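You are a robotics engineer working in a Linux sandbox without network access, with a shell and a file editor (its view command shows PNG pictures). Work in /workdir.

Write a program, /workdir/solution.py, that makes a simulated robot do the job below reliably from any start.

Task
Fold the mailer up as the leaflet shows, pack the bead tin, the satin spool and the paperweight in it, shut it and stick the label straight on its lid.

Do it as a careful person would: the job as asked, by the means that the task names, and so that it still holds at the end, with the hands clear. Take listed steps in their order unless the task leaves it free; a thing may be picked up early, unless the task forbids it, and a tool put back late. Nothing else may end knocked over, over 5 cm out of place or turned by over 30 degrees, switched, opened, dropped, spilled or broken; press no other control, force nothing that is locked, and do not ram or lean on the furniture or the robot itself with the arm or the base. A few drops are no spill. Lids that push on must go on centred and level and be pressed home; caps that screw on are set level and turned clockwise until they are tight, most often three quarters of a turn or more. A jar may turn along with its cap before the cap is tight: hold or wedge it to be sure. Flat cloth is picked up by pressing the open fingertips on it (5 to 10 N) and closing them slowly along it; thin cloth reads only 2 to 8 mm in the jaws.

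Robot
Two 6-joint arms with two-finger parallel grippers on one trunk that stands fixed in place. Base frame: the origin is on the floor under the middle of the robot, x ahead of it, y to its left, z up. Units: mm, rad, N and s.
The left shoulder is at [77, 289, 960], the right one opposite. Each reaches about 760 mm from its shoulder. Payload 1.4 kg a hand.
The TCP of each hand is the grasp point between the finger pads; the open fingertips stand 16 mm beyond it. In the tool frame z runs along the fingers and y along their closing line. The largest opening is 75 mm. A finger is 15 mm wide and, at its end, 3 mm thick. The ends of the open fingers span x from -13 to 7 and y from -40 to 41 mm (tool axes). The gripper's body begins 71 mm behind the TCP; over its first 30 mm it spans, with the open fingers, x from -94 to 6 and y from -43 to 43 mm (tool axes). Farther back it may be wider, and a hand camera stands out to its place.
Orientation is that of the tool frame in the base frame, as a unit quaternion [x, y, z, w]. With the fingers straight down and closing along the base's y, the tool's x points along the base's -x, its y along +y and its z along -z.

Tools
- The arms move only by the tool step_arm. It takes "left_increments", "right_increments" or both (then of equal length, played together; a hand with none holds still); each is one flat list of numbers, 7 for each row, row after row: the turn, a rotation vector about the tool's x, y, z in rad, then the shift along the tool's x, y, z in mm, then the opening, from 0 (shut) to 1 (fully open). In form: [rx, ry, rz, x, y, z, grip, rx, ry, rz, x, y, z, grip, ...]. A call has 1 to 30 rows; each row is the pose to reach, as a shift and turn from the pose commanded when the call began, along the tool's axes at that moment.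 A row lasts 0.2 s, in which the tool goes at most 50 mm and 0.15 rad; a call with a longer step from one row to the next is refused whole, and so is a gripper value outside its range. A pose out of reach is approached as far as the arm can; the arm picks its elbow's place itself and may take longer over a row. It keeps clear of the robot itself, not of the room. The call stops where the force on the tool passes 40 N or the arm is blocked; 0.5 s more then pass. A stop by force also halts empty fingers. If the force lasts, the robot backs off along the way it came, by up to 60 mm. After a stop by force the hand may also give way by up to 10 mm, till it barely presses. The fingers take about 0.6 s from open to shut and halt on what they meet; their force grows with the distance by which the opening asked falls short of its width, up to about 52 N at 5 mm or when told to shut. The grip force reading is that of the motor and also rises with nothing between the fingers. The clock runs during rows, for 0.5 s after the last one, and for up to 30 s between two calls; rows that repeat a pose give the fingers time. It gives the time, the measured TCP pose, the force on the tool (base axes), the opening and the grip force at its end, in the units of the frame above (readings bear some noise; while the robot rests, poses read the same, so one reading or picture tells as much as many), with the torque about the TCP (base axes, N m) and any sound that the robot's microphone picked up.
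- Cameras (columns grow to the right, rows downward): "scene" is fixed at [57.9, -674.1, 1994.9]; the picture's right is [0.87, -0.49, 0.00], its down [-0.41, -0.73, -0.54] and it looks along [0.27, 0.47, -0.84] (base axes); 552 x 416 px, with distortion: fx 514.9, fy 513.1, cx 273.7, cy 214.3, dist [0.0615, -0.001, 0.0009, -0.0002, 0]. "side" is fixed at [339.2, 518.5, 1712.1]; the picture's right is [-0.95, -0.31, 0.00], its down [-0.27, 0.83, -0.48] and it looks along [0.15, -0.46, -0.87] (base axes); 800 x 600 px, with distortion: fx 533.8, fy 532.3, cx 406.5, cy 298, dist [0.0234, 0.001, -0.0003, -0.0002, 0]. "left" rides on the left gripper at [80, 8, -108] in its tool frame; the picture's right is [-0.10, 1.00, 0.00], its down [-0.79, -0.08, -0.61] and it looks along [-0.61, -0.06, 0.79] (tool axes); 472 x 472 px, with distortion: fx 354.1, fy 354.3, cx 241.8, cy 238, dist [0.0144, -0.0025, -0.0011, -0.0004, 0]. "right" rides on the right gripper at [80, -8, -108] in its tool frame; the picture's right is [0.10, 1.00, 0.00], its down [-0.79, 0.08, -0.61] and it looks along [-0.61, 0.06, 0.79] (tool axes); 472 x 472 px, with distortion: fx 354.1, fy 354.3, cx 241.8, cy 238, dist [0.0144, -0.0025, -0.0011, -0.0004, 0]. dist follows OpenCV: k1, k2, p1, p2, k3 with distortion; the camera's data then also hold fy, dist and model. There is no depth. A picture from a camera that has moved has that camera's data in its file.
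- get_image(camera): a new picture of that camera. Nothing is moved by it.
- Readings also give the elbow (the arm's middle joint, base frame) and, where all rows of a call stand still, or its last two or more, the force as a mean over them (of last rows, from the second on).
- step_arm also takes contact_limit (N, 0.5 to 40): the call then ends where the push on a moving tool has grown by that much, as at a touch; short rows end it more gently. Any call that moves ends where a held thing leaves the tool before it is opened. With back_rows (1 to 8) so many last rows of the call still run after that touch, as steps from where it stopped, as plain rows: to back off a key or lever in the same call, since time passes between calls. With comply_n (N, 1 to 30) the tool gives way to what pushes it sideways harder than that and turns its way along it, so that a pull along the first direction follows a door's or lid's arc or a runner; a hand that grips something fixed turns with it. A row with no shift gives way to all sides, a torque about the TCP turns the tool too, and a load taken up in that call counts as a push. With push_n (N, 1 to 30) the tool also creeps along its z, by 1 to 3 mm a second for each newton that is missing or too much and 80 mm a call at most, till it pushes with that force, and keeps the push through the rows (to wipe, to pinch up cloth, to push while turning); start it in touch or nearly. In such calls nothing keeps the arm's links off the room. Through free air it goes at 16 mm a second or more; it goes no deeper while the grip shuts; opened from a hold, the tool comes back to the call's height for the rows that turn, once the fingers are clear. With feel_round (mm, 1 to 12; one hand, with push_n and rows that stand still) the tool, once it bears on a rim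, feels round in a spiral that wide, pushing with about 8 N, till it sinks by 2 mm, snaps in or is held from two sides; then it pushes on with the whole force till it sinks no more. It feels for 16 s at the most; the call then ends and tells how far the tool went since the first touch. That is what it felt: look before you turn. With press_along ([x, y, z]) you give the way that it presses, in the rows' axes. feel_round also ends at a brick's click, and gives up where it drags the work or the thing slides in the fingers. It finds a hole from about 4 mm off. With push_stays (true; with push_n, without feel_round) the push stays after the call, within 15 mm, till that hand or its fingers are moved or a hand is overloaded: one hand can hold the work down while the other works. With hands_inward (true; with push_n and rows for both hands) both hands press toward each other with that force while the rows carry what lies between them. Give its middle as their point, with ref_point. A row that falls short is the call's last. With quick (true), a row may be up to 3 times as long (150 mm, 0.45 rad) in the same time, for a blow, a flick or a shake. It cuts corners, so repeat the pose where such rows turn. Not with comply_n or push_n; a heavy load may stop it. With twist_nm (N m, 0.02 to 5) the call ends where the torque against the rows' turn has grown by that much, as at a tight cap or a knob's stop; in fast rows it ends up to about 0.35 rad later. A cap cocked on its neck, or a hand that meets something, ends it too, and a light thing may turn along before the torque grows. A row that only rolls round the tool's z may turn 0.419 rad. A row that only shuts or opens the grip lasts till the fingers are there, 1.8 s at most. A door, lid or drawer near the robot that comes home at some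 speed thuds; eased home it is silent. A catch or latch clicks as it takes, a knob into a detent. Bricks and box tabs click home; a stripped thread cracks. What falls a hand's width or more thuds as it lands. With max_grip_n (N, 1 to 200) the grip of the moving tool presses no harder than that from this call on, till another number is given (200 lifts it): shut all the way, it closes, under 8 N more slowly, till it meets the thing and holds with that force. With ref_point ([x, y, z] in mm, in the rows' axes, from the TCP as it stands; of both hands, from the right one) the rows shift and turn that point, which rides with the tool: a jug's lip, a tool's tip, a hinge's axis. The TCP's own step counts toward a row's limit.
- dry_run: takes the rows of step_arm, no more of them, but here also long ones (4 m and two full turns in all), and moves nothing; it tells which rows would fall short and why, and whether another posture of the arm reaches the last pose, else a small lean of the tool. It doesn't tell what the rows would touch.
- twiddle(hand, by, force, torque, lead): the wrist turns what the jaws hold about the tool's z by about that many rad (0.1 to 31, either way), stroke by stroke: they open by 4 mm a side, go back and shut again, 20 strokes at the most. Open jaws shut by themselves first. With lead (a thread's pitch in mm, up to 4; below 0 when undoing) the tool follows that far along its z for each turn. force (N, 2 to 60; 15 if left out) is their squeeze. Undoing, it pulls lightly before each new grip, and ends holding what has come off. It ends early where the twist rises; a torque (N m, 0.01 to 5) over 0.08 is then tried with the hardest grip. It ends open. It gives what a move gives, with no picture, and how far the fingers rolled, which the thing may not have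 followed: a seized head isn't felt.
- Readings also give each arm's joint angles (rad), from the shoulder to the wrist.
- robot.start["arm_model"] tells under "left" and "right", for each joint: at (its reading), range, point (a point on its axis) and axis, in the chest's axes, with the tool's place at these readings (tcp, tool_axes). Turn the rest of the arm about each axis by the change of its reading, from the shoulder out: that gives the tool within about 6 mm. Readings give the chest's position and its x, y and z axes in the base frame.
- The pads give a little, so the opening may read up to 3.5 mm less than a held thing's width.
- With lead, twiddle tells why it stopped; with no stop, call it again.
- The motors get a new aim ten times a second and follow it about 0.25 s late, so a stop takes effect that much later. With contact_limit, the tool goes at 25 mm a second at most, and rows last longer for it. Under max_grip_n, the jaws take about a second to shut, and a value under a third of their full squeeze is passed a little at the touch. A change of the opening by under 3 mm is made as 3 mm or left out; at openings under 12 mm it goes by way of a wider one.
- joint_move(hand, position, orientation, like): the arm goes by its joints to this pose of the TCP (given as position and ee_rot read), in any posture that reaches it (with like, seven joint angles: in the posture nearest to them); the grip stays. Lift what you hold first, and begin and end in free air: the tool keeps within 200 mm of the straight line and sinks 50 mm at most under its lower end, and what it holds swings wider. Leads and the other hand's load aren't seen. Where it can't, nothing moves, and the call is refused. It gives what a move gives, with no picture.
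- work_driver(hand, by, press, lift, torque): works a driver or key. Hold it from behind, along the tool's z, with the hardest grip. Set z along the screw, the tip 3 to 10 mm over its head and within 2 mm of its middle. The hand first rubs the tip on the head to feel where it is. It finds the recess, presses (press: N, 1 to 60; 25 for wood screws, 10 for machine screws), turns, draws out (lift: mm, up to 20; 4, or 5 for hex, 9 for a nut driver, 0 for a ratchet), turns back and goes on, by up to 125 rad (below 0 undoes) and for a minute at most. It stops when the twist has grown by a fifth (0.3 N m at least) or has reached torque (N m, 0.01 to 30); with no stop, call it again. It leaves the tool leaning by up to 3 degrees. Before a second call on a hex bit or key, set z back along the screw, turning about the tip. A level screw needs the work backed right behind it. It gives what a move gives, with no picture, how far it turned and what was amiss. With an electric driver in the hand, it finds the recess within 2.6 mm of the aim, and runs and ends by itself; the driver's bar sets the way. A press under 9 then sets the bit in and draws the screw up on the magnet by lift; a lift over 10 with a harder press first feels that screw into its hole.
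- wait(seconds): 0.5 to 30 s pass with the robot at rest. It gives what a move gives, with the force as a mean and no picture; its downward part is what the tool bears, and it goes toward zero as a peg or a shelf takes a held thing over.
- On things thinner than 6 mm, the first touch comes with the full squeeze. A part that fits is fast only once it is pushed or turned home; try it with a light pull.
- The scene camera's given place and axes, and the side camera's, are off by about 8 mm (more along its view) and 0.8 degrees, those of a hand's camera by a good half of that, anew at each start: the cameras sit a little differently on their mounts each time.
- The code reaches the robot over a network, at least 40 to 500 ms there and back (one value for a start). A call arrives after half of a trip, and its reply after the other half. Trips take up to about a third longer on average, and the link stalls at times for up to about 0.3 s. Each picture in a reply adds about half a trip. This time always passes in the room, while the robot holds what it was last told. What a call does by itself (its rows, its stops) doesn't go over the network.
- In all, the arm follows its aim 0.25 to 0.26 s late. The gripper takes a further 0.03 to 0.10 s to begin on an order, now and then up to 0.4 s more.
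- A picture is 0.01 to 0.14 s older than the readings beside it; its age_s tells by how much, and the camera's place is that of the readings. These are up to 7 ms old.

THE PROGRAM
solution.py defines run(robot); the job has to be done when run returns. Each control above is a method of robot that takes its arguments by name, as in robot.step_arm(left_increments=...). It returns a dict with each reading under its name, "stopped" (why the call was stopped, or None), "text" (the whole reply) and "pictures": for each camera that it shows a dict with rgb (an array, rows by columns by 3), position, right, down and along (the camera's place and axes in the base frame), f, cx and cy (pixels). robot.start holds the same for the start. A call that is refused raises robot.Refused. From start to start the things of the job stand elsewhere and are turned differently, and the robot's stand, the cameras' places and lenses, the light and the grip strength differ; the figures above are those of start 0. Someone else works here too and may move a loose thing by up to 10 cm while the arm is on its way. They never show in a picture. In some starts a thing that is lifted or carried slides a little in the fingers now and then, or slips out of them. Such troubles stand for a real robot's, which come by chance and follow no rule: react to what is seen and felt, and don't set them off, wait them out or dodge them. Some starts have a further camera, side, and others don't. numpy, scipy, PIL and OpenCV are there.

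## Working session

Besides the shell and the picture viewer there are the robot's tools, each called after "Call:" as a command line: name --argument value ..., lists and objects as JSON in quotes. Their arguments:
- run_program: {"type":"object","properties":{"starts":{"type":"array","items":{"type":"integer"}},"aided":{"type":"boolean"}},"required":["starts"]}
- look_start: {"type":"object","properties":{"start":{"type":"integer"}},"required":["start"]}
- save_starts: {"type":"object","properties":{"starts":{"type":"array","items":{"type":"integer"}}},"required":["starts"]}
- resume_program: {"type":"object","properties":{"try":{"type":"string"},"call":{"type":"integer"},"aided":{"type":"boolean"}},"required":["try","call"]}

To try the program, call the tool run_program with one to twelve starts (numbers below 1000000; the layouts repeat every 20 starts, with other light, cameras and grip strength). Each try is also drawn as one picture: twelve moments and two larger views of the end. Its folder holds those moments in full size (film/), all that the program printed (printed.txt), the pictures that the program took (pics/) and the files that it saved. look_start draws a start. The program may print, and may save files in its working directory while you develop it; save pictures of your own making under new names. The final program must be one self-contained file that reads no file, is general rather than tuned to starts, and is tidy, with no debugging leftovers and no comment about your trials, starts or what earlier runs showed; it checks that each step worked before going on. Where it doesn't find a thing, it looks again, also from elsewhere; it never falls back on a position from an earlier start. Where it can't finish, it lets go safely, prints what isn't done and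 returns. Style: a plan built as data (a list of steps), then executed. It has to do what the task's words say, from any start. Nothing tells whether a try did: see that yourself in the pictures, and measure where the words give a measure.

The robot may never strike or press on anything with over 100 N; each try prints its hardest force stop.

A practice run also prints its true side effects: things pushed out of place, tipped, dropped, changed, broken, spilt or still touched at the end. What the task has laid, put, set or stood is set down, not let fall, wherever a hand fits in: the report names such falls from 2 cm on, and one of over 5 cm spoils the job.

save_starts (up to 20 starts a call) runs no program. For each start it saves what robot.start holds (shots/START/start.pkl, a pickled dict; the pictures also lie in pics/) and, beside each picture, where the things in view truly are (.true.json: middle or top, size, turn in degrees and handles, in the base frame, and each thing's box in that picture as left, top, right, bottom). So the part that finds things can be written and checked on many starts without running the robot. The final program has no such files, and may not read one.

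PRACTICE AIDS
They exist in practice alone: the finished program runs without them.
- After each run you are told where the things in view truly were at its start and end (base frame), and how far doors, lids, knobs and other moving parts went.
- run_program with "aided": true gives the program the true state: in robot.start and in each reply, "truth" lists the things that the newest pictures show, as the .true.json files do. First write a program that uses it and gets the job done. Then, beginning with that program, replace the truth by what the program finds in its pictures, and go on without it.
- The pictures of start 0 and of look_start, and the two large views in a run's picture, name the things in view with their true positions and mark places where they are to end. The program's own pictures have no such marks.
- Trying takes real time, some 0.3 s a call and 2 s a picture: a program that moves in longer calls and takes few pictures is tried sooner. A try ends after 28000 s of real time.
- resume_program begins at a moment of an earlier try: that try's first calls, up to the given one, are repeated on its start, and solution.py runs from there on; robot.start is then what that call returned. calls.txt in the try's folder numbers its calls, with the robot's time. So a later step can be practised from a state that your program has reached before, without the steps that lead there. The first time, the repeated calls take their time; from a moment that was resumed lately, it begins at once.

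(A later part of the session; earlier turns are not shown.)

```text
The mailer is folded, packed, shut and labelled.

start 203: the program ran to its end; ended at 2410 s after 806 calls; force stops 0; side effects: none; picture: runs/107_start203/film.png
truly, at the start (base frame, mm): mailer middle [370.0, 125.0, 741.0], turned -89.0 degrees; bead tin middle [383.0, -231.0, 758.0], turned -75.0 degrees; mailer inside top [374.0, 125.0, 743.0], turned -89.0 degrees; satin spool middle [295.0, -245.0, 758.0], turned -75.0 degrees; paperweight middle [466.0, -203.0, 758.0], turned -69.0 degrees; label middle [397.0, 457.0, 815.0], turned -113.0 degrees; mailer left outer wall middle [368.0, 245.0, 741.0], turned to -0.0 degrees (shut 90.0, open 0.0); mailer left front ear middle [284.0, 233.0, 741.0], turned to -0.0 degrees (shut 90.0, open 0.0); mailer front wall middle [285.0, 124.0, 741.0], turned to 0.0 degrees (shut 90.0, open 0.0); mailer left wall top middle [368.0, 280.0, 741.0], turned to 0.0 degrees (shut 90.0, open 0.0); mailer left back ear middle [453.0, 235.0, 741.0], turned to 0.0 degrees (shut 90.0, open 0.0); mailer left inner wall middle [367.0, 314.0, 741.0], turned to 0.0 degrees (shut 90.0, open 0.0); mailer back wall middle [456.0, 127.0, 741.0], turned to -0.0 degrees (shut 90.0, open 0.0); mailer right front ear middle [288.0, 15.0, 741.0], turned to -0.0 degrees (shut 90.0, open 0.0); mailer right outer wall middle [372.0, 5.0, 741.0], turned to -0.0 degrees (shut 90.0, open 0.0); mailer right inner wall middle [373.0, -64.0, 741.0], turned to 0.0 degrees (shut 90.0, open 0.0)
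truly, at the end (base frame, mm): mailer middle [353.0, 31.0, 741.0], turned -123.0 degrees; bead tin middle [383.0, -230.0, 758.0], turned -75.0 degrees; mailer inside top [356.0, 29.0, 743.0], turned -123.0 degrees; satin spool middle [304.0, -225.0, 774.0], turned -118.0 degrees; paperweight middle [371.0, 63.0, 752.0], turned -33.0 degrees; label middle [397.0, 457.0, 815.0], turned -113.0 degrees; mailer right lid wing middle [344.0, -83.0, 857.0], turned to -0.8 degrees (shut 90.0, open 0.0); mailer tuck flap middle [399.0, 1.0, 937.0], turned to 0.4 degrees (shut 90.0, open 0.0); mailer right wall top middle [306.0, -40.0, 805.0], turned to 89.6 degrees (shut 90.0, open 0.0); mailer left wall top middle [399.0, 103.0, 805.0], turned to 90.0 degrees (shut 90.0, open 0.0); mailer left lid wing middle [454.0, 85.0, 857.0], turned to -2.8 degrees (shut 90.0, open 0.0); mailer lid middle [399.0, 1.0, 857.0], turned to 0.2 degrees (shut 90.0, open 0.0); mailer left front ear middle [374.0, 119.0, 772.0], turned to 89.5 degrees (shut 90.0, open 0.0); mailer front wall middle [307.0, 61.0, 773.0], turned to 89.7 degrees (shut 90.0, open 0.0); mailer right outer wall middle [304.0, -43.0, 773.0], turned to 89.6 degrees (shut 90.0, open 0.0); mailer right inner wall middle [308.0, -37.0, 774.0], turned to 89.7 degrees (shut 90.0, open 0.0)
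truly, parts that move: mailer left outer wall turns from 90 (shut) to 0 (open) degrees: -0 at the start, -3 to 90.4 on the way, 89.6 at the end; mailer left front ear turns from 90 (shut) to 0 (open) degrees: -0 at the start, -35.3 to 153.9 on the way, 89.5 at the end; mailer front wall turns from 90 (shut) to 0 (open) degrees: 0 at the start, -0.2 to 150.1 on the way, 89.7 at the end; mailer left wall top turns from 90 (shut) to 0 (open) degrees: 0 at the start, -0.5 to 99.5 on the way, 90 at the end; mailer left back ear turns from 90 (shut) to 0 (open) degrees: 0 at the start, -24 to 149.8 on the way, 89.5 at the end; mailer left inner wall turns from 90 (shut) to 0 (open) degrees: 0 at the start, -0.1 to 105.4 on the way, 89.4 at the end; mailer back wall turns from 90 (shut) to 0 (open) degrees: -0 at the start, -0 to 152.6 on the way, 89.6 at the end; mailer right front ear turns from 90 (shut) to 0 (open) degrees: -0 at the start, -34.7 to 150.6 on the way, 89.5 at the end
pack the second thing beside it: the fingers have not got the satin spool squarely
pack the second thing beside it: the satin spool is not to be seen where it should be
pack the second thing beside it: the satin spool is not to be seen where it should be
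pack the second thing beside it: the satin spool is not to be seen where it should be
pack the second thing beside it: the satin spool is not to be seen where it should be
Stopped: could not pack the second thing beside it. Not done: pack the second thing beside it; pack the third thing on top; fold the tuck flap; fold the left wing; fold the right wing; swing the lid down; press the lid home; lay the label on the lid; press the label on.

start 204: the program ran to its end; ended at 2382 s after 883 calls; force stops 0; side effects: none; picture: runs/107_start204/film.png
truly, at the start (base frame, mm): mailer middle [371.0, 108.0, 742.0], turned -102.0 degrees; bead tin middle [391.0, -178.0, 758.0], turned -76.0 degrees; mailer inside top [375.0, 108.0, 743.0], turned -102.0 degrees; satin spool middle [303.0, -190.0, 758.0], turned -76.0 degrees; paperweight middle [475.0, -152.0, 758.0], turned -70.0 degrees; label middle [368.0, 478.0, 815.0], turned -97.0 degrees; mailer front wall middle [288.0, 126.0, 742.0], turned to -0.0 degrees (shut 90.0, open 0.0); mailer left front ear middle [312.0, 232.0, 742.0], turned to -0.0 degrees (shut 90.0, open 0.0); mailer left outer wall middle [397.0, 226.0, 742.0], turned to -0.0 degrees (shut 90.0, open 0.0); mailer right front ear middle [267.0, 20.0, 742.0], turned to -0.0 degrees (shut 90.0, open 0.0); mailer left wall top middle [404.0, 260.0, 742.0], turned to 0.0 degrees (shut 90.0, open 0.0); mailer right outer wall middle [346.0, -9.0, 742.0], turned to 0.0 degrees (shut 90.0, open 0.0); mailer back wall middle [455.0, 91.0, 741.0], turned to 0.1 degrees (shut 90.0, open 0.0); mailer left inner wall middle [411.0, 293.0, 742.0], turned to 0.0 degrees (shut 90.0, open 0.0); mailer left back ear middle [476.0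, 197.0, 742.0], turned to 0.0 degrees (shut 90.0, open 0.0); mailer right wall top middle [339.0, -43.0, 742.0], turned to -0.0 degrees (shut 90.0, open 0.0)
truly, at the end (base frame, mm): label middle [390.0, 92.0, 804.0], turned -114.0 degrees; mailer left wall top middle [419.0, 172.0, 805.0], turned to 90.0 degrees (shut 90.0, open 0.0); mailer left front ear middle [391.0, 184.0, 772.0], turned to 89.5 degrees (shut 90.0, open 0.0); mailer right wall top middle [347.0, 17.0, 805.0], turned to 89.8 degrees (shut 90.0, open 0.0); mailer front wall middle [333.0, 117.0, 773.0], turned to 89.2 degrees (shut 90.0, open 0.0); mailer tuck flap middle [336.0, 116.0, 772.0], turned to 88.3 degrees (shut 90.0, open 0.0); mailer lid middle [383.0, 94.0, 802.0], turned to 91.3 degrees (shut 90.0, open 0.0); mailer left lid wing middle [415.0, 162.0, 779.0], turned to 95.7 degrees (shut 90.0, open 0.0); mailer left outer wall middle [420.0, 175.0, 773.0], turned to 89.6 degrees (shut 90.0, open 0.0); mailer left inner wall middle [417.0, 168.0, 774.0], turned to 89.4 degrees (shut 90.0, open 0.0); mailer right outer wall middle [346.0, 14.0, 773.0], turned to 89.6 degrees (shut 90.0, open 0.0); mailer right lid wing middle [353.0, 26.0, 779.0], turned to 95.8 degrees (shut 90.0, open 0.0); mailer right inner wall middle [349.0, 20.0, 774.0], turned to 89.6 degrees (shut 90.0, open 0.0); order picking board middle [389.0, -173.0, 744.0], turned -76.0 degrees; label feeder middle [406.0, 473.0, 777.0], turned -97.0 degrees; mailer back wall middle [431.0, 72.0, 773.0], turned to 91.2 degrees (shut 90.0, open 0.0)
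truly, parts that move: mailer front wall turns from 90 (shut) to 0 (open) degrees: -0 at the start, -0 to 149.3 on the way, 89.2 at the end; mailer left front ear turns from 90 (shut) to 0 (open) degrees: -0 at the start, -32 to 152.8 on the way, 89.5 at the end; mailer left outer wall turns from 90 (shut) to 0 (open) degrees: -0 at the start, -5.7 to 90.4 on the way, 89.6 at the end; mailer right front ear turns from 90 (shut) to 0 (open) degrees: -0 at the start, -31.1 to 152.8 on the way, 89.5 at the end; mailer left wall top turns from 90 (shut) to 0 (open) degrees: 0 at the start, -0.6 to 99.4 on the way, 90 at the end; mailer right outer wall turns from 90 (shut) to 0 (open) degrees: 0 at the start, -6.5 to 90.4 on the way, 89.6 at the end; mailer back wall turns from 90 (shut) to 0 (open) degrees: 0.1 at the start, 0 to 160 on the way, 91.2 at the end; mailer left inner wall turns from 90 (shut) to 0 (open) degrees: 0 at the start, -0.2 to 109.2 on the way, 89.4 at the end
The mailer is folded, packed, shut and labelled.

start 205: the program ran to its end; ended at 2824 s after 972 calls; force stops 0; side effects: none; picture: runs/107_start205/film.png
truly, at the start (base frame, mm): mailer middle [456.0, 39.0, 741.0], turned -70.0 degrees; bead tin middle [451.0, -263.0, 758.0], turned -81.0 degrees; mailer inside top [460.0, 40.0, 743.0], turned -70.0 degrees; satin spool middle [362.0, -267.0, 758.0], turned -81.0 degrees; paperweight middle [537.0, -245.0, 758.0], turned -75.0 degrees; label middle [385.0, 387.0, 815.0], turned -107.0 degrees; mailer left front ear middle [340.0, 112.0, 741.0], turned to -0.0 degrees (shut 90.0, open 0.0); mailer left outer wall middle [415.0, 152.0, 741.0], turned to -0.0 degrees (shut 90.0, open 0.0); mailer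 left wall top middle [403.0, 184.0, 741.0], turned to 0.0 degrees (shut 90.0, open 0.0); mailer front wall middle [376.0, 10.0, 741.0], turned to 0.0 degrees (shut 90.0, open 0.0); mailer left inner wall middle [391.0, 217.0, 741.0], turned to 0.0 degrees (shut 90.0, open 0.0); order picking board middle [450.0, -258.0, 744.0], turned -81.0 degrees; mailer left back ear middle [498.0, 170.0, 741.0], turned to 0.0 degrees (shut 90.0, open 0.0); mailer right front ear middle [414.0, -92.0, 741.0], turned to -0.0 degrees (shut 90.0, open 0.0); mailer back wall middle [536.0, 68.0, 741.0], turned to -0.0 degrees (shut 90.0, open 0.0); mailer right inner wall middle [520.0, -139.0, 741.0], turned to 0.0 degrees (shut 90.0, open 0.0)
truly, at the end (base frame, mm): label middle [387.0, 82.0, 805.0], turned -130.0 degrees; mailer right wall top middle [347.0, 21.0, 805.0], turned to 89.5 degrees (shut 90.0, open 0.0); mailer left wall top middle [423.0, 174.0, 805.0], turned to 89.7 degrees (shut 90.0, open 0.0); mailer left front ear middle [395.0, 187.0, 772.0], turned to 89.5 degrees (shut 90.0, open 0.0); mailer front wall middle [336.0, 121.0, 773.0], turned to 89.3 degrees (shut 90.0, open 0.0); mailer tuck flap middle [339.0, 120.0, 772.0], turned to 88.2 degrees (shut 90.0, open 0.0); label feeder middle [421.0, 376.0, 777.0], turned -107.0 degrees; mailer lid middle [385.0, 97.0, 802.0], turned to 91.4 degrees (shut 90.0, open 0.0); mailer left lid wing middle [419.0, 163.0, 779.0], turned to 97.0 degrees (shut 90.0, open 0.0); mailer right outer wall middle [346.0, 18.0, 773.0], turned to 89.6 degrees (shut 90.0, open 0.0); mailer left outer wall middle [424.0, 177.0, 773.0], turned to 89.6 degrees (shut 90.0, open 0.0); mailer right lid wing middle [353.0, 30.0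, 779.0], turned to 97.7 degrees (shut 90.0, open 0.0); mailer left inner wall middle [421.0, 170.0, 774.0], turned to 89.7 degrees (shut 90.0, open 0.0); mailer right inner wall middle [349.0, 24.0, 774.0], turned to 89.8 degrees (shut 90.0, open 0.0); mailer back wall middle [433.0, 74.0, 773.0], turned to 91.1 degrees (shut 90.0, open 0.0); order picking board middle [450.0, -258.0, 744.0], turned -81.0 degrees
truly, parts that move: mailer left front ear turns from 90 (shut) to 0 (open) degrees: -0 at the start, -37.2 to 161.2 on the way, 89.5 at the end; mailer left outer wall turns from 90 (shut) to 0 (open) degrees: -0 at the start, -2.7 to 90.4 on the way, 89.6 at the end; mailer left wall top turns from 90 (shut) to 0 (open) degrees: 0 at the start, -0.8 to 99.3 on the way, 89.7 at the end; mailer front wall turns from 90 (shut) to 0 (open) degrees: 0 at the start, 0 to 150.3 on the way, 89.3 at the end; mailer left inner wall turns from 90 (shut) to 0 (open) degrees: 0 at the start, -0.2 to 111.9 on the way, 89.7 at the end; mailer left back ear turns from 90 (shut) to 0 (open) degrees: 0 at the start, -52.6 to 146.8 on the way, 89.5 at the end; mailer right front ear turns from 90 (shut) to 0 (open) degrees: -0 at the start, -35.6 to 156.2 on the way, 89.5 at the end; mailer back wall turns from 90 (shut) to 0 (open) degrees: -0 at the start, -0 to 154.6 on the way, 91.1 at the end
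The mailer is folded, packed, shut and labelled.

start 206: the program ran to its end; ended at 2606 s after 959 calls; force stops 0; side effects: none; picture: runs/107_start206/film.png
truly, at the start (base frame, mm): mailer middle [431.0, 43.0, 741.0], turned -72.0 degrees; bead tin middle [420.0, -307.0, 758.0], turned -87.0 degrees; mailer inside top [435.0, 44.0, 743.0], turned -72.0 degrees; satin spool middle [332.0, -303.0, 758.0], turned -87.0 degrees; paperweight middle [508.0, -298.0, 758.0], turned -81.0 degrees; label middle [429.0, 353.0, 815.0], turned -101.0 degrees; mailer left front ear middle [318.0, 121.0, 741.0], turned to -0.0 degrees (shut 90.0, open 0.0); mailer front wall middle [350.0, 17.0, 741.0], turned to 0.0 degrees (shut 90.0, open 0.0); mailer left outer wall middle [395.0, 157.0, 741.0], turned to -0.0 degrees (shut 90.0, open 0.0); mailer left wall top middle [385.0, 190.0, 741.0], turned to 0.0 degrees (shut 90.0, open 0.0); mailer left inner wall middle [374.0, 223.0, 741.0], turned to 0.0 degrees (shut 90.0, open 0.0); mailer right front ear middle [384.0, -86.0, 741.0], turned to -0.0 degrees (shut 90.0, open 0.0); mailer left back ear middle [479.0, 172.0, 741.0], turned to 0.0 degrees (shut 90.0, open 0.0); mailer back wall middle [513.0, 69.0, 741.0], turned to -0.0 degrees (shut 90.0, open 0.0); mailer right outer wall middle [468.0, -72.0, 741.0], turned to -0.0 degrees (shut 90.0, open 0.0); mailer right wall top middle [478.0, -105.0, 741.0], turned to 0.0 degrees (shut 90.0, open 0.0)
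truly, at the end (base frame, mm): label middle [390.0, 101.0, 804.0], turned -117.0 degrees; mailer left wall top middle [422.0, 180.0, 805.0], turned to 90.1 degrees (shut 90.0, open 0.0); mailer right wall top middle [347.0, 27.0, 805.0], turned to 87.7 degrees (shut 90.0, open 0.0); mailer left front ear middle [395.0, 193.0, 772.0], turned to 89.5 degrees (shut 90.0, open 0.0); mailer front wall middle [336.0, 127.0, 773.0], turned to 89.2 degrees (shut 90.0, open 0.0); mailer left lid wing middle [419.0, 170.0, 779.0], turned to 95.7 degrees (shut 90.0, open 0.0); mailer tuck flap middle [338.0, 126.0, 772.0], turned to 88.3 degrees (shut 90.0, open 0.0); mailer left outer wall middle [424.0, 183.0, 773.0], turned to 89.6 degrees (shut 90.0, open 0.0); mailer left inner wall middle [421.0, 176.0, 774.0], turned to 89.2 degrees (shut 90.0, open 0.0); mailer lid middle [385.0, 103.0, 802.0], turned to 91.3 degrees (shut 90.0, open 0.0); label feeder middle [466.0, 346.0, 777.0], turned -101.0 degrees; mailer right outer wall middle [345.0, 24.0, 773.0], turned to 89.6 degrees (shut 90.0, open 0.0); mailer right lid wing middle [352.0, 35.0, 779.0], turned to 95.2 degrees (shut 90.0, open 0.0); mailer right inner wall middle [348.0, 30.0, 774.0], turned to 91.7 degrees (shut 90.0, open 0.0); mailer back wall middle [432.0, 80.0, 773.0], turned to 91.2 degrees (shut 90.0, open 0.0); order picking board middle [420.0, -302.0, 744.0], turned -87.0 degrees
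truly, parts that move: mailer left front ear turns from 90 (shut) to 0 (open) degrees: -0 at the start, -36.4 to 157.5 on the way, 89.5 at the end; mailer front wall turns from 90 (shut) to 0 (open) degrees: 0 at the start, -0.2 to 150 on the way, 89.2 at the end; mailer left outer wall turns from 90 (shut) to 0 (open) degrees: -0 at the start, -2 to 90.4 on the way, 89.6 at the end; mailer left wall top turns from 90 (shut) to 0 (open) degrees: 0 at the start, -0.7 to 99.5 on the way, 90.1 at the end; mailer left inner wall turns from 90 (shut) to 0 (open) degrees: 0 at the start, -0.3 to 104.9 on the way, 89.2 at the end; mailer right front ear turns from 90 (shut) to 0 (open) degrees: -0 at the start, -34.4 to 153.7 on the way, 89.5 at the end; mailer left back ear turns from 90 (shut) to 0 (open) degrees: 0 at the start, -13.3 to 147.8 on the way, 89.5 at the end; mailer back wall turns from 90 (shut) to 0 (open) degrees: -0 at the start, -0 to 147.7 on the way, 91.2 at the end
The mailer is folded, packed, shut and labelled.

start 207: the program ran to its end; ended at 2532 s after 959 calls; force stops 2, the hardest at 40 N; side effects: none; picture: runs/107_start207/film.png
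truly, at the start (base frame, mm): mailer middle [324.0, 187.0, 741.0], turned -78.0 degrees; bead tin middle [297.0, -205.0, 758.0], turned -94.0 degrees; mailer inside top [328.0, 188.0, 743.0], turned -78.0 degrees; satin spool middle [209.0, -190.0, 758.0], turned -94.0 degrees; paperweight middle [385.0, -205.0, 758.0], turned -88.0 degrees; label middle [332.0, 489.0, 815.0], turned -88.0 degrees; mailer left back ear middle [384.0, 311.0, 741.0], turned to 0.0 degrees (shut 90.0, open 0.0); mailer left outer wall middle [299.0, 305.0, 741.0], turned to -0.0 degrees (shut 90.0, open 0.0); mailer left wall top middle [292.0, 339.0, 741.0], turned to 0.0 degrees (shut 90.0, open 0.0); mailer right inner wall middle [363.0, 2.0, 741.0], turned to 0.0 degrees (shut 90.0, open 0.0); mailer left inner wall middle [285.0, 372.0, 741.0], turned to 0.0 degrees (shut 90.0, open 0.0); mailer back wall middle [408.0, 205.0, 741.0], turned to -0.0 degrees (shut 90.0, open 0.0); mailer right wall top middle [356.0, 36.0, 741.0], turned to 0.0 degrees (shut 90.0, open 0.0); mailer left lid wing middle [469.0, 321.0, 741.0], turned to 0.0 degrees (shut 90.0, open 0.0); order picking board middle [297.0, -200.0, 744.0], turned -94.0 degrees; mailer left front ear middle [219.0, 276.0, 741.0], turned to -0.0 degrees (shut 90.0, open 0.0)
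truly, at the end (base frame, mm): mailer middle [376.0, 95.0, 741.0], turned -114.0 degrees; label middle [383.0, 94.0, 804.0], turned -115.0 degrees; mailer left wall top middle [411.0, 173.0, 804.0], turned to 90.4 degrees (shut 90.0, open 0.0); mailer right wall top middle [340.0, 18.0, 805.0], turned to 89.3 degrees (shut 90.0, open 0.0); mailer left front ear middle [383.0, 185.0, 772.0], turned to 89.5 degrees (shut 90.0, open 0.0); mailer front wall middle [326.0, 118.0, 773.0], turned to 89.2 degrees (shut 90.0, open 0.0); mailer tuck flap middle [329.0, 116.0, 772.0], turned to 88.3 degrees (shut 90.0, open 0.0); mailer lid middle [376.0, 95.0, 802.0], turned to 91.3 degrees (shut 90.0, open 0.0); order picking board middle [297.0, -200.0, 744.0], turned -94.0 degrees; mailer left lid wing middle [407.0, 163.0, 779.0], turned to 95.7 degrees (shut 90.0, open 0.0); mailer left inner wall middle [409.0, 169.0, 773.0], turned to 88.9 degrees (shut 90.0, open 0.0); mailer left outer wall middle [412.0, 176.0, 773.0], turned to 89.6 degrees (shut 90.0, open 0.0); mailer right outer wall middle [339.0, 15.0, 773.0], turned to 89.6 degrees (shut 90.0, open 0.0); mailer right lid wing middle [346.0, 27.0, 779.0], turned to 95.6 degrees (shut 90.0, open 0.0); mailer right inner wall middle [342.0, 21.0, 774.0], turned to 90.1 degrees (shut 90.0, open 0.0); label feeder middle [370.0, 490.0, 777.0], turned -88.0 degrees
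truly, parts that move: mailer left back ear turns from 90 (shut) to 0 (open) degrees: 0 at the start, -20.4 to 151.3 on the way, 89.5 at the end; mailer left outer wall turns from 90 (shut) to 0 (open) degrees: -0 at the start, -2.6 to 90.4 on the way, 89.6 at the end; mailer left wall top turns from 90 (shut) to 0 (open) degrees: 0 at the start, -0.7 to 99.5 on the way, 90.4 at the end; mailer right inner wall turns from 90 (shut) to 0 (open) degrees: 0 at the start, -0.5 to 106.6 on the way, 90.1 at the end; mailer left inner wall turns from 90 (shut) to 0 (open) degrees: 0 at the start, -0.2 to 104.7 on the way, 88.9 at the end; mailer back wall turns from 90 (shut) to 0 (open) degrees: -0 at the start, -0 to 151.1 on the way, 91.2 at the end; mailer right wall top turns from 90 (shut) to 0 (open) degrees: 0 at the start, -0.6 to 99.5 on the way, 89.3 at the end; mailer left lid wing turns from 90 (shut) to 0 (open) degrees: 0 at the start, 0 to 172 on the way, 95.7 at the end
start the back wall: the arm stopped short: stopped in row 16 (left hand): the force on the tool passed its limit at 40 N (the readings are from after the stop); the commanded pose is now the measured one
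lay the label on the lid: the arm stopped short: stopped in row 1 (left hand): the force on the tool passed its limit at 40 N (the readings are from after the stop); the commanded pose is now the measured one
The mailer is folded, packed, shut and labelled.

start 208: the program ran to its end; ended at 2686 s after 994 calls; force stops 0; side effects: none; picture: runs/107_start208/film.png
truly, at the start (base frame, mm): mailer middle [362.0, 151.0, 741.0], turned -53.0 degrees; bead tin middle [358.0, -192.0, 758.0], turned -102.0 degrees; mailer inside top [365.0, 154.0, 743.0], turned -53.0 degrees; satin spool middle [274.0, -165.0, 758.0], turned -102.0 degrees; paperweight middle [445.0, -206.0, 758.0], turned -96.0 degrees; label middle [279.0, 497.0, 815.0], turned -116.0 degrees; mailer left back ear middle [363.0, 289.0, 741.0], turned to 0.0 degrees (shut 90.0, open 0.0); mailer left outer wall middle [289.0, 247.0, 741.0], turned to -0.0 degrees (shut 90.0, open 0.0); mailer back wall middle [430.0, 203.0, 741.0], turned to -0.0 degrees (shut 90.0, open 0.0); mailer left wall top middle [268.0, 275.0, 741.0], turned to 0.0 degrees (shut 90.0, open 0.0); mailer right front ear middle [361.0, 14.0, 741.0], turned to -0.0 degrees (shut 90.0, open 0.0); mailer left lid wing middle [436.0, 334.0, 741.0], turned to 0.0 degrees (shut 90.0, open 0.0); mailer left inner wall middle [247.0, 302.0, 741.0], turned to 0.0 degrees (shut 90.0, open 0.0); mailer lid middle [497.0, 254.0, 741.0], turned to -0.0 degrees (shut 90.0, open 0.0); mailer front wall middle [294.0, 100.0, 741.0], turned to 0.0 degrees (shut 90.0, open 0.0); mailer left front ear middle [229.0, 187.0, 741.0], turned to -0.0 degrees (shut 90.0, open 0.0)
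truly, at the end (base frame, mm): label middle [396.0, 109.0, 804.0], turned -114.0 degrees; mailer right wall top middle [356.0, 33.0, 805.0], turned to 88.8 degrees (shut 90.0, open 0.0); mailer left wall top middle [425.0, 189.0, 805.0], turned to 89.2 degrees (shut 90.0, open 0.0); mailer right outer wall middle [355.0, 30.0, 773.0], turned to 89.6 degrees (shut 90.0, open 0.0); mailer right lid wing middle [361.0, 42.0, 779.0], turned to 95.7 degrees (shut 90.0, open 0.0); mailer left front ear middle [397.0, 201.0, 772.0], turned to 89.5 degrees (shut 90.0, open 0.0); mailer right inner wall middle [358.0, 36.0, 774.0], turned to 90.6 degrees (shut 90.0, open 0.0); label feeder middle [313.0, 480.0, 777.0], turned -116.0 degrees; mailer front wall middle [341.0, 133.0, 773.0], turned to 89.3 degrees (shut 90.0, open 0.0); mailer tuck flap middle [343.0, 131.0, 772.0], turned to 88.2 degrees (shut 90.0, open 0.0); mailer left lid wing middle [422.0, 178.0, 779.0], turned to 95.7 degrees (shut 90.0, open 0.0); mailer lid middle [391.0, 110.0, 802.0], turned to 91.4 degrees (shut 90.0, open 0.0); mailer left outer wall middle [426.0, 192.0, 773.0], turned to 89.6 degrees (shut 90.0, open 0.0); mailer left inner wall middle [423.0, 185.0, 774.0], turned to 90.2 degrees (shut 90.0, open 0.0); order picking board middle [359.0, -187.0, 744.0], turned -102.0 degrees; mailer back wall middle [439.0, 89.0, 773.0], turned to 91.1 degrees (shut 90.0, open 0.0)
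truly, parts that move: mailer left back ear turns from 90 (shut) to 0 (open) degrees: 0 at the start, -29.3 to 148.2 on the way, 89.5 at the end; mailer left outer wall turns from 90 (shut) to 0 (open) degrees: -0 at the start, -8.2 to 90.4 on the way, 89.6 at the end; mailer back wall turns from 90 (shut) to 0 (open) degrees: -0 at the start, -0 to 154.8 on the way, 91.1 at the end; mailer left wall top turns from 90 (shut) to 0 (open) degrees: 0 at the start, -1.2 to 99.6 on the way, 89.2 at the end; mailer right front ear turns from 90 (shut) to 0 (open) degrees: -0 at the start, -28.1 to 151.1 on the way, 89.5 at the end; mailer left lid wing turns from 90 (shut) to 0 (open) degrees: 0 at the start, -4.5 to 172 on the way, 95.7 at the end; mailer left inner wall turns from 90 (shut) to 0 (open) degrees: 0 at the start, -0.7 to 107.4 on the way, 90.2 at the end; mailer lid turns from 90 (shut) to 0 (open) degrees: -0 at the start, -4.1 to 91.4 on the way, 91.4 at the end
The mailer is folded, packed, shut and labelled.

start 209: the program ran to its end; ended at 2544 s after 978 calls; force stops 1, the hardest at 40 N; side effects: none; picture: runs/107_start209/film.png
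truly, at the start (base frame, mm): mailer middle [413.0, 211.0, 741.0], turned -97.0 degrees; bead tin middle [463.0, -108.0, 758.0], turned -90.0 degrees; mailer inside top [417.0, 210.0, 743.0], turned -97.0 degrees; satin spool middle [375.0, -98.0, 758.0], turned -90.0 degrees; paperweight middle [551.0, -104.0, 758.0], turned -84.0 degrees; label middle [430.0, 530.0, 815.0], turned -120.0 degrees; mailer front wall middle [328.0, 222.0, 741.0], turned to 0.0 degrees (shut 90.0, open 0.0); mailer left front ear middle [343.0, 329.0, 741.0], turned to -0.0 degrees (shut 90.0, open 0.0); mailer left outer wall middle [428.0, 330.0, 741.0], turned to -0.0 degrees (shut 90.0, open 0.0); mailer right front ear middle [315.0, 114.0, 741.0], turned to -0.0 degrees (shut 90.0, open 0.0); mailer left wall top middle [433.0, 364.0, 741.0], turned to 0.0 degrees (shut 90.0, open 0.0); mailer left inner wall middle [437.0, 398.0, 741.0], turned to 0.0 degrees (shut 90.0, open 0.0); mailer right outer wall middle [397.0, 92.0, 741.0], turned to -0.0 degrees (shut 90.0, open 0.0); mailer back wall middle [498.0, 200.0, 741.0], turned to -0.0 degrees (shut 90.0, open 0.0); mailer left back ear middle [510.0, 308.0, 741.0], turned to 0.0 degrees (shut 90.0, open 0.0); mailer right wall top middle [393.0, 57.0, 741.0], turned to 0.0 degrees (shut 90.0, open 0.0)
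truly, at the end (base frame, mm): label middle [373.0, 106.0, 804.0], turned -118.0 degrees; mailer right wall top middle [332.0, 35.0, 805.0], turned to 88.6 degrees (shut 90.0, open 0.0); mailer left wall top middle [408.0, 187.0, 805.0], turned to 89.4 degrees (shut 90.0, open 0.0); mailer left front ear middle [380.0, 201.0, 772.0], turned to 89.5 degrees (shut 90.0, open 0.0); mailer front wall middle [321.0, 135.0, 773.0], turned to 89.2 degrees (shut 90.0, open 0.0); mailer tuck flap middle [324.0, 134.0, 772.0], turned to 88.2 degrees (shut 90.0, open 0.0); mailer lid middle [370.0, 111.0, 802.0], turned to 91.4 degrees (shut 90.0, open 0.0); mailer right outer wall middle [330.0, 32.0, 773.0], turned to 89.6 degrees (shut 90.0, open 0.0); mailer right lid wing middle [338.0, 44.0, 779.0], turned to 95.8 degrees (shut 90.0, open 0.0); mailer left lid wing middle [404.0, 177.0, 779.0], turned to 95.8 degrees (shut 90.0, open 0.0); mailer right inner wall middle [334.0, 38.0, 774.0], turned to 90.7 degrees (shut 90.0, open 0.0); mailer left outer wall middle [409.0, 190.0, 773.0], turned to 89.6 degrees (shut 90.0, open 0.0); mailer left inner wall middle [406.0, 184.0, 774.0], turned to 90.0 degrees (shut 90.0, open 0.0); mailer back wall middle [418.0, 87.0, 773.0], turned to 91.2 degrees (shut 90.0, open 0.0); order picking board middle [463.0, -103.0, 744.0], turned -90.0 degrees; label feeder middle [463.0, 510.0, 777.0], turned -120.0 degrees
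truly, parts that move: mailer front wall turns from 90 (shut) to 0 (open) degrees: 0 at the start, 0 to 147.4 on the way, 89.2 at the end; mailer left front ear turns from 90 (shut) to 0 (open) degrees: -0 at the start, -27.8 to 151.1 on the way, 89.5 at the end; mailer left outer wall turns from 90 (shut) to 0 (open) degrees: -0 at the start, -2.1 to 90.4 on the way, 89.6 at the end; mailer right front ear turns from 90 (shut) to 0 (open) degrees: -0 at the start, -25.7 to 151 on the way, 89.5 at the end; mailer left wall top turns from 90 (shut) to 0 (open) degrees: 0 at the start, -0.6 to 99.5 on the way, 89.4 at the end; mailer left inner wall turns from 90 (shut) to 0 (open) degrees: 0 at the start, -0.2 to 108.8 on the way, 90 at the end; mailer right outer wall turns from 90 (shut) to 0 (open) degrees: -0 at the start, -4.9 to 90.4 on the way, 89.6 at the end; mailer back wall turns from 90 (shut) to 0 (open) degrees: -0 at the start, -0 to 154.7 on the way, 91.2 at the end
lift the front wall: the arm stopped short: out of reach
pack the second thing beside it: the arm stopped short: stopped in row 8 (right hand): the force on the tool passed its limit at 40 N (the readings are from after the stop); the commanded pose is now the measured one
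The mailer is folded, packed, shut and labelled.

start 210: the program ran to its end; ended at 2787 s after 1006 calls; force stops 2, the hardest at 40 N; side effects: none; picture: runs/107_start210/film.png
truly, at the start (base frame, mm): mailer middle [388.0, 91.0, 741.0], turned -54.0 degrees; bead tin middle [371.0, -299.0, 758.0], turned -82.0 degrees; mailer inside top [391.0, 93.0, 743.0], turned -54.0 degrees; satin spool middle [283.0, -302.0, 758.0], turned -82.0 degrees; paperweight middle [458.0, -281.0, 758.0], turned -76.0 degrees; label middle [335.0, 354.0, 815.0], turned -77.0 degrees; mailer front wall middle [319.0, 41.0, 741.0], turned to 0.0 degrees (shut 90.0, open 0.0); mailer left front ear middle [256.0, 130.0, 741.0], turned to -0.0 degrees (shut 90.0, open 0.0); order picking board middle [371.0, -294.0, 744.0], turned -82.0 degrees; mailer left outer wall middle [318.0, 188.0, 741.0], turned to -0.0 degrees (shut 90.0, open 0.0); mailer right front ear middle [383.0, -47.0, 741.0], turned to -0.0 degrees (shut 90.0, open 0.0); mailer left wall top middle [298.0, 217.0, 741.0], turned to 0.0 degrees (shut 90.0, open 0.0); mailer back wall middle [458.0, 140.0, 741.0], turned to -0.0 degrees (shut 90.0, open 0.0); mailer right outer wall middle [458.0, -7.0, 741.0], turned to -0.0 degrees (shut 90.0, open 0.0); mailer left back ear middle [393.0, 228.0, 741.0], turned to 0.0 degrees (shut 90.0, open 0.0); mailer left inner wall middle [278.0, 245.0, 741.0], turned to 0.0 degrees (shut 90.0, open 0.0)
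truly, at the end (base frame, mm): label middle [390.0, 95.0, 804.0], turned -114.0 degrees; label feeder middle [373.0, 363.0, 777.0], turned -78.0 degrees; mailer left wall top middle [421.0, 175.0, 805.0], turned to 89.2 degrees (shut 90.0, open 0.0); mailer right wall top middle [352.0, 19.0, 805.0], turned to 88.7 degrees (shut 90.0, open 0.0); mailer left front ear middle [393.0, 188.0, 772.0], turned to 89.5 degrees (shut 90.0, open 0.0); mailer front wall middle [337.0, 119.0, 773.0], turned to 89.2 degrees (shut 90.0, open 0.0); mailer tuck flap middle [340.0, 118.0, 772.0], turned to 88.4 degrees (shut 90.0, open 0.0); mailer lid middle [387.0, 97.0, 802.0], turned to 91.2 degrees (shut 90.0, open 0.0); mailer left lid wing middle [418.0, 165.0, 779.0], turned to 97.1 degrees (shut 90.0, open 0.0); mailer left outer wall middle [423.0, 178.0, 773.0], turned to 89.6 degrees (shut 90.0, open 0.0); mailer left inner wall middle [420.0, 172.0, 774.0], turned to 90.1 degrees (shut 90.0, open 0.0); mailer right outer wall middle [351.0, 16.0, 773.0], turned to 89.6 degrees (shut 90.0, open 0.0); mailer right lid wing middle [358.0, 29.0, 779.0], turned to 97.3 degrees (shut 90.0, open 0.0); mailer right inner wall middle [354.0, 23.0, 774.0], turned to 90.7 degrees (shut 90.0, open 0.0); mailer back wall middle [436.0, 76.0, 773.0], turned to 91.2 degrees (shut 90.0, open 0.0); order picking board middle [371.0, -294.0, 744.0], turned -82.0 degrees
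truly, parts that move: mailer front wall turns from 90 (shut) to 0 (open) degrees: 0 at the start, 0 to 149.7 on the way, 89.2 at the end; mailer left front ear turns from 90 (shut) to 0 (open) degrees: -0 at the start, -34 to 154.4 on the way, 89.5 at the end; mailer left outer wall turns from 90 (shut) to 0 (open) degrees: -0 at the start, -1.9 to 90.4 on the way, 89.6 at the end; mailer right front ear turns from 90 (shut) to 0 (open) degrees: -0 at the start, -33.1 to 155.8 on the way, 89.5 at the end; mailer left wall top turns from 90 (shut) to 0 (open) degrees: 0 at the start, -0.6 to 99.6 on the way, 89.2 at the end; mailer back wall turns from 90 (shut) to 0 (open) degrees: -0 at the start, -0 to 150.1 on the way, 91.2 at the end; mailer right outer wall turns from 90 (shut) to 0 (open) degrees: -0 at the start, -4.9 to 90.4 on the way, 89.6 at the end; mailer left back ear turns from 90 (shut) to 0 (open) degrees: 0 at the start, -18 to 151.5 on the way, 89.5 at the end
lay the label on the lid: the arm stopped short: stopped in row 1 (left hand): the force on the tool passed its limit at 40 N (the readings are from after the stop); the commanded pose is now the measured one
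lay the label on the lid: the arm stopped short: stopped in row 1 (left hand): the force on the tool passed its limit at 40 N (the readings are from after the stop); the commanded pose is now the measured one
The mailer is folded, packed, shut and labelled.

start 211: the program ran to its end; ended at 2567 s after 962 calls; force stops 0; side effects: none; picture: runs/107_start211/film.png
truly, at the start (base frame, mm): mailer middle [301.0, 65.0, 741.0], turned -95.0 degrees; bead tin middle [361.0, -258.0, 758.0], turned -88.0 degrees; mailer inside top [305.0, 64.0, 743.0], turned -95.0 degrees; satin spool middle [273.0, -252.0, 758.0], turned -88.0 degrees; paperweight middle [449.0, -249.0, 758.0], turned -82.0 degrees; label middle [335.0, 397.0, 815.0], turned -97.0 degrees; order picking board middle [361.0, -253.0, 744.0], turned -88.0 degrees; mailer left outer wall middle [311.0, 184.0, 741.0], turned to -0.0 degrees (shut 90.0, open 0.0); mailer right inner wall middle [286.0, -124.0, 741.0], turned to 0.0 degrees (shut 90.0, open 0.0); mailer front wall middle [216.0, 71.0, 741.0], turned to 0.0 degrees (shut 90.0, open 0.0); mailer right wall top middle [289.0, -90.0, 741.0], turned to 0.0 degrees (shut 90.0, open 0.0); mailer left front ear middle [226.0, 180.0, 741.0], turned to -0.0 degrees (shut 90.0, open 0.0); mailer back wall middle [387.0, 58.0, 741.0], turned to -0.0 degrees (shut 90.0, open 0.0); mailer left back ear middle [394.0, 166.0, 741.0], turned to 0.0 degrees (shut 90.0, open 0.0); mailer left wall top middle [314.0, 219.0, 741.0], turned to 0.0 degrees (shut 90.0, open 0.0); mailer right back ear middle [377.0, -50.0, 741.0], turned to 0.0 degrees (shut 90.0, open 0.0)
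truly, at the end (base frame, mm): mailer middle [369.0, 106.0, 741.0], turned -116.0 degrees; bead tin middle [392.0, 151.0, 752.0], turned -86.0 degrees; mailer inside top [373.0, 104.0, 743.0], turned -116.0 degrees; paperweight middle [369.0, 109.0, 752.0], turned -29.0 degrees; label middle [335.0, 397.0, 815.0], turned -97.0 degrees; mailer tuck flap middle [328.0, 126.0, 821.0], turned to 105.5 degrees (shut 90.0, open 0.0); mailer left lid wing middle [398.0, 175.0, 806.0], turned to 95.4 degrees (shut 90.0, open 0.0); mailer left wall top middle [407.0, 182.0, 805.0], turned to 89.5 degrees (shut 90.0, open 0.0); mailer lid middle [374.0, 103.0, 827.0], turned to 64.0 degrees (shut 90.0, open 0.0); mailer left front ear middle [380.0, 195.0, 772.0], turned to 89.5 degrees (shut 90.0, open 0.0); label feeder middle [373.0, 392.0, 777.0], turned -97.0 degrees; mailer front wall middle [321.0, 130.0, 773.0], turned to 89.7 degrees (shut 90.0, open 0.0); mailer left outer wall middle [409.0, 185.0, 773.0], turned to 89.6 degrees (shut 90.0, open 0.0); mailer right wall top middle [331.0, 29.0, 805.0], turned to 90.0 degrees (shut 90.0, open 0.0); mailer right lid wing middle [332.0, 41.0, 806.0], turned to 96.1 degrees (shut 90.0, open 0.0); mailer right outer wall middle [330.0, 26.0, 773.0], turned to 89.6 degrees (shut 90.0, open 0.0)
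truly, parts that move: mailer left outer wall turns from 90 (shut) to 0 (open) degrees: -0 at the start, -2.9 to 90.4 on the way, 89.6 at the end; mailer right inner wall turns from 90 (shut) to 0 (open) degrees: 0 at the start, -0.4 to 105 on the way, 89.4 at the end; mailer front wall turns from 90 (shut) to 0 (open) degrees: 0 at the start, 0 to 149.9 on the way, 89.7 at the end; mailer right wall top turns from 90 (shut) to 0 (open) degrees: 0 at the start, -0.6 to 99.1 on the way, 90 at the end; mailer left front ear turns from 90 (shut) to 0 (open) degrees: -0 at the start, -34.6 to 152.1 on the way, 89.5 at the end; mailer back wall turns from 90 (shut) to 0 (open) degrees: -0 at the start, -0 to 154.2 on the way, 91 at the end; mailer left back ear turns from 90 (shut) to 0 (open) degrees: 0 at the start, -51.6 to 143.8 on the way, 89.5 at the end; mailer left wall top turns from 90 (shut) to 0 (open) degrees: 0 at the start, -0.7 to 99.4 on the way, 89.5 at the end
Stopped: could not press the lid home. Not done: press the lid home; lay the label on the lid; press the label on.
```

```bash
cd /workdir; ls runs/107_start201; cat runs/107_start201/printed.txt; tail -n 6 runs/107_start201/calls.txt | cut -c1-260; echo; cat src/70_pack.py src/78_label.py | cut -c1-220
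```

```text
calls.txt
film
film.png
pics
printed.txt
solution.py
131 293.8 s step_arm
132 295.1 s wait
133 295.3 s get_image
134 295.6 s get_image
135 295.9 s get_image
136 296.3 s get_image


    # ------------------------------------------------------------ packing

    def grasp_key(self, name, leans):
        """The Key in which the right hand takes a thing by its sides, with one of these leans."""
        item = self.items[name]
        keys = [(self.right, Key(Pose(item.p - 12 * Z, hand(yaw) @ turn(Y, lean)), OPENING), abs(yaw - 90 - self.box.yaw) / 60 + lean / 10)
                for lean in leans for yaw in wrap(item.yaw + np.arange(0, 360, 90 if name == "paperweight" else 15))]
        return self.best_key(keys, [name, "board"])[2]

    def see_item(self, name, near):
        self.settle()
        return find_solid(self.view("right"), name, ITEMS[name], ITEM, near, range(-45, 45, 10) if name == "paperweight" else [0])

    def pick(self, name, leans):
        """Go over a thing, and look till it is where the hand is headed for. Then lift it."""
        arm = self.right
        for _ in range(4):
            before = self.items[name]
            self.travel(arm, self.grasp_key(name, leans).backed(60).pose, OPENING)
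            self.note_item(name, self.see_item(name, before))
            if np.linalg.norm(self.items[name].p - before.p) < 10 and abs(wrap(self.items[name].yaw - before.yaw, 90)) < 15:
                break
        key = self.reach(arm, self.grasp_key(name, leans)); show(self, 'at', arm)
        self.move(arm, 0.0, *[key.pose] * 7, max_grip_n=20); show(self, 'grip', arm)
        if not 42 < arm.opening < 54:
            raise Failed(f"the fingers have not got the {name} squarely")
        arm.load = 28.0
        del self.things[name]
        self.move(arm, key.pose.shifted(70 * Z), step=12); show(self, 'up', arm)

    def in_mailer(self, points):
        return np.all(np.abs(self.box.inv()(points)[..., :2]) < (HALF_X, HALF_Y), axis=-1)

    def set_down(self, name, place, rim, over):
        """Lower what the right hand holds till it rests, and let go. If it slips, it lies under the hand."""
        arm, near = self.right, place.shifted(12 * Z)
        try:
            self.travel(arm, over)
            self.move(arm, rim, near, near, step=8); show(self, 'over', arm)
            down = place.shifted(near.p - arm.pose.p)
            self.move(arm, down, down.shifted(-3 * Z), down.shifted(-3 * Z), step=3); show(self, 'down', arm)
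        finally:
            arm.load, self.items[name] = 0.0, flat(*arm.pose.p[:2], 0, TABLE + ITEM)
        self.move(arm, arm.opening + 9, *[arm.goal] * 3, down.shifted(rim.p - place.p), over, OPENING, over, over, step=10, max_grip_n=200); show(self, 'out', arm)

    def cramped(self, name):
        """Whether a thing lies too close to the robot for the grip in which it fits into the mailer."""
        return self.items[name].p[0] < 240

    def bring_out(self, name):
        """Move a thing farther from the robot, to a place on the board that has become free."""
        places = [self.things["board"].pose((x, 0, BOARD + 6)) for x in (0, -85, 85)]
        others = [self.things[other] for other in ITEMS if other != name and other in self.things]
        free = [p for p in places if p[0] > 260 and all(other.distance(p) > 40 for other in others)]
        if free:
            self.pick(name, (12, 20, 28))
            place = Pose(free[0], self.right.goal.R)
            self.set_down(name, place, place.shifted(30 * Z), place.shifted(70 * Z))
            self.seek_item(name)

    def pack(self, y, layer):
        """Take the next thing from the board, set it down in the mailer, and look that it is there."""
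        def put():
            self.seek_item(name)
            if self.cramped(name):
                self.bring_out(name)
            if self.in_mailer(self.items[name].p):
                self.things.pop(name, None)
                self.travel(arm, over, OPENING)
            else:
                self.pick(name, [STOOP])
                self.set_down(name, place, rim, over)
            self.settle()
            self.tries[name] += 1
            score, _ = spot([self.view(arm.name)], name, place.p[2] + 12, closed(26 * np.array(ROUND)), [0], 10, self.in_mailer); LOG('  packed', name, round(score, 2), solid_error(name, _)); items_in_box(self)
            if score > 0.08 or self.tries[name] >= 3:
                self.done.add(name)

        name = min((name for name in ITEMS if name not in self.done), key=self.cramped)
        arm, place = self.right, self.box * Pose((-2, y, CARD + ITEM * layer + 6), hand(90) @ turn(Y, STOOP))
        rim, over = place.shifted((64 - ITEM * layer) * Z), place.shifted(self.box.R @ vec(-10, 0, 82 - ITEM * layer))
        room = self.rate(arm, [Key(pose, 56) for pose in (place, place.towards(rim, 0.5), rim, over)], ["floor"])
        LOG('  place', name, room)
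        return 16 - min(16, room[0]), put

    # ------------------------------------------------------------ labelling

    def label_key(self):
        """How well, and in what Key, the left hand can take the label by its free end and lay it on the lid."""
        arm, lid = self.left, self.box * Pose((0, 0, WALL + CARD))
        grips = [Pose((-15 - 13 * cosd(pitch), 0, 13 * sind(pitch)), turn(Y, pitch - 90) @ hand(yaw) @ turn(Y, spin))
                 for pitch in (20, 27, 34, 41, 48) for yaw in (-90, 90) for spin in range(-60, 61, 15)]
        way = (-40, 0, 12), (0, 0, 0), (12, 0, 45), (12, 0, 85)
        rows, joints = self.key_rows(arm, [Key(lid * grip.shifted(d), 0) for d in way for grip in grips])
        later = np.min([100 * joints, *self.room(arm, rows, touching=LID_PANELS).values()], axis=0).reshape(4, -1).min(axis=0)
        later = np.minimum(later, 100 * arm.posture([self.items["label"] * grip.shifted((20, 0, 85)) for grip in grips])[1])
        options = [(arm, Key(self.items["label"] * grip, 56), -12 * grip.R[2, 2] + 8 * abs(grip.R[1, 2]) + 2 * max(0, 8 - room))
                   for grip, room in zip(grips, later)]
        return self.best_key(options, ["feeder"])[::2]

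    def peel(self):
        """Pinch the label's free end and lift it off its feeder. Tells where the fingertips hold it."""
        self.see_label(self.items["label"])
        arm, label, key = self.left, self.items["label"], self.label_key()[1]
        grip = label.inv() * key.pose
        key = self.reach(arm, key); show(self, 'at', arm); zoom(self, 'at', label.p)
        self.move(arm, 0.0, *[key.pose] * 6); show(self, 'shut', arm); zoom(self, 'shut', label.p)
        LOG('  held', label.inv()(arm.pose.p), grip.p, grip.R[:, 2])
        self.move(arm, key.pose.shifted(label.R @ vec(8, 0, 40)), key.pose.shifted(label.R @ vec(20, 0, 85)), step=4); show(self, 'up', arm); zoom(self, 'up', label.p)
        return grip

    def dab_key(self, x, arms):
        """How well, by which hand and in what Key two fingertips can best bear on the lid."""
        keys = [(arm, Key(self.box * Pose((x, 0, WALL + CARD + 6 * abs(R[2, 0])), R), 30), 5 * (1 + R[2, 2]) + abs(yaw) / 30)
                for arm in arms for yaw in (-90, -45, 0, 45, 90) for lean in (0, 15, -15, 30, -30) for R in [hand(yaw) @ turn(Y, lean)]]
        return self.best_key(keys, ["lid"], None if len(arms) == 1 else [])

    def lay(self, grip):
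        """Set the label's far end on the lid, let the rest down after it, and hold it there while the left hand lets go."""
        def at(a, up=0):
            return self.box * grip.shifted((60 - 60 * cosd(a), 0, WALL + CARD + up + 60 * sind(a)))

        arm, slope = self.left, np.degrees(np.arccos(abs(grip.R[2, 1]))) + 7
        arm.load = 55.0
        self.travel(arm, at(slope, 45))
        arm.load = 0.0
        self.move(arm, *[at(slope, 12)] * 2, step=5); show(self, 'over', arm); zoom(self, 'over', self.box((0, 0, 65)))
        off = at(slope, 12).p - arm.pose.p
        self.move(arm, *[at(a).shifted(off) for a in (*np.linspace(slope, 0, 5), 0)], step=3); show(self, 'lay', arm); zoom(self, 'lay', self.box((0, 0, 65)), 110, 'right', *self.fixed)
        pin = self.dab_key(18, [self.right])[2]
        self.pin(self.right, pin, 8); show(self, 'pin', self.right); zoom(self, 'pin', self.box((0, 0, 65)))
        here = arm.goal
        self.move(arm, 14, *[here] * 4, *[here.shifted(self.box.R @ vec(-d, 0, 4 + d / 5)) for d in (15, 40)], step=3); show(self, 'out', arm); zoom(self, 'out', self.box((0, 0, 65)))
        self.leave(arm)
        self.unpin(self.right, pin)
        self.leave(self.right)

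    def labelled(self):
        """Whether the last look showed the middle of the lid white, and no longer pink."""
        grid = self.box(np.array([[(x, y, WALL + CARD) for x in range(-30, 31, 5)] for y in range(-20, 21, 5)]))
        reds = np.concatenate([camera.sample(camera.tint[..., 0], grid)[camera.sample(camera.free, grid) > 0] for camera in self.cameras])
        return np.median(reds) < 0.05

    def lay_label(self):
        return self.label_key()[0], lambda: self.lay(self.peel())

    def press_label(self):
        def dab():
            for x in (30, 0, -30):
                self.pin(arm, key.shifted(x * self.box.R[:, 0]), 10); show(self, 'dab', arm)
                self.unpin(arm, key)
            self.leave(arm); zoom(self, 'end', self.box((0, 0, 65)))
            self.done.add("label pressed")

        cost, arm, key = self.dab_key(0, self.arms)
        return cost, dab
```

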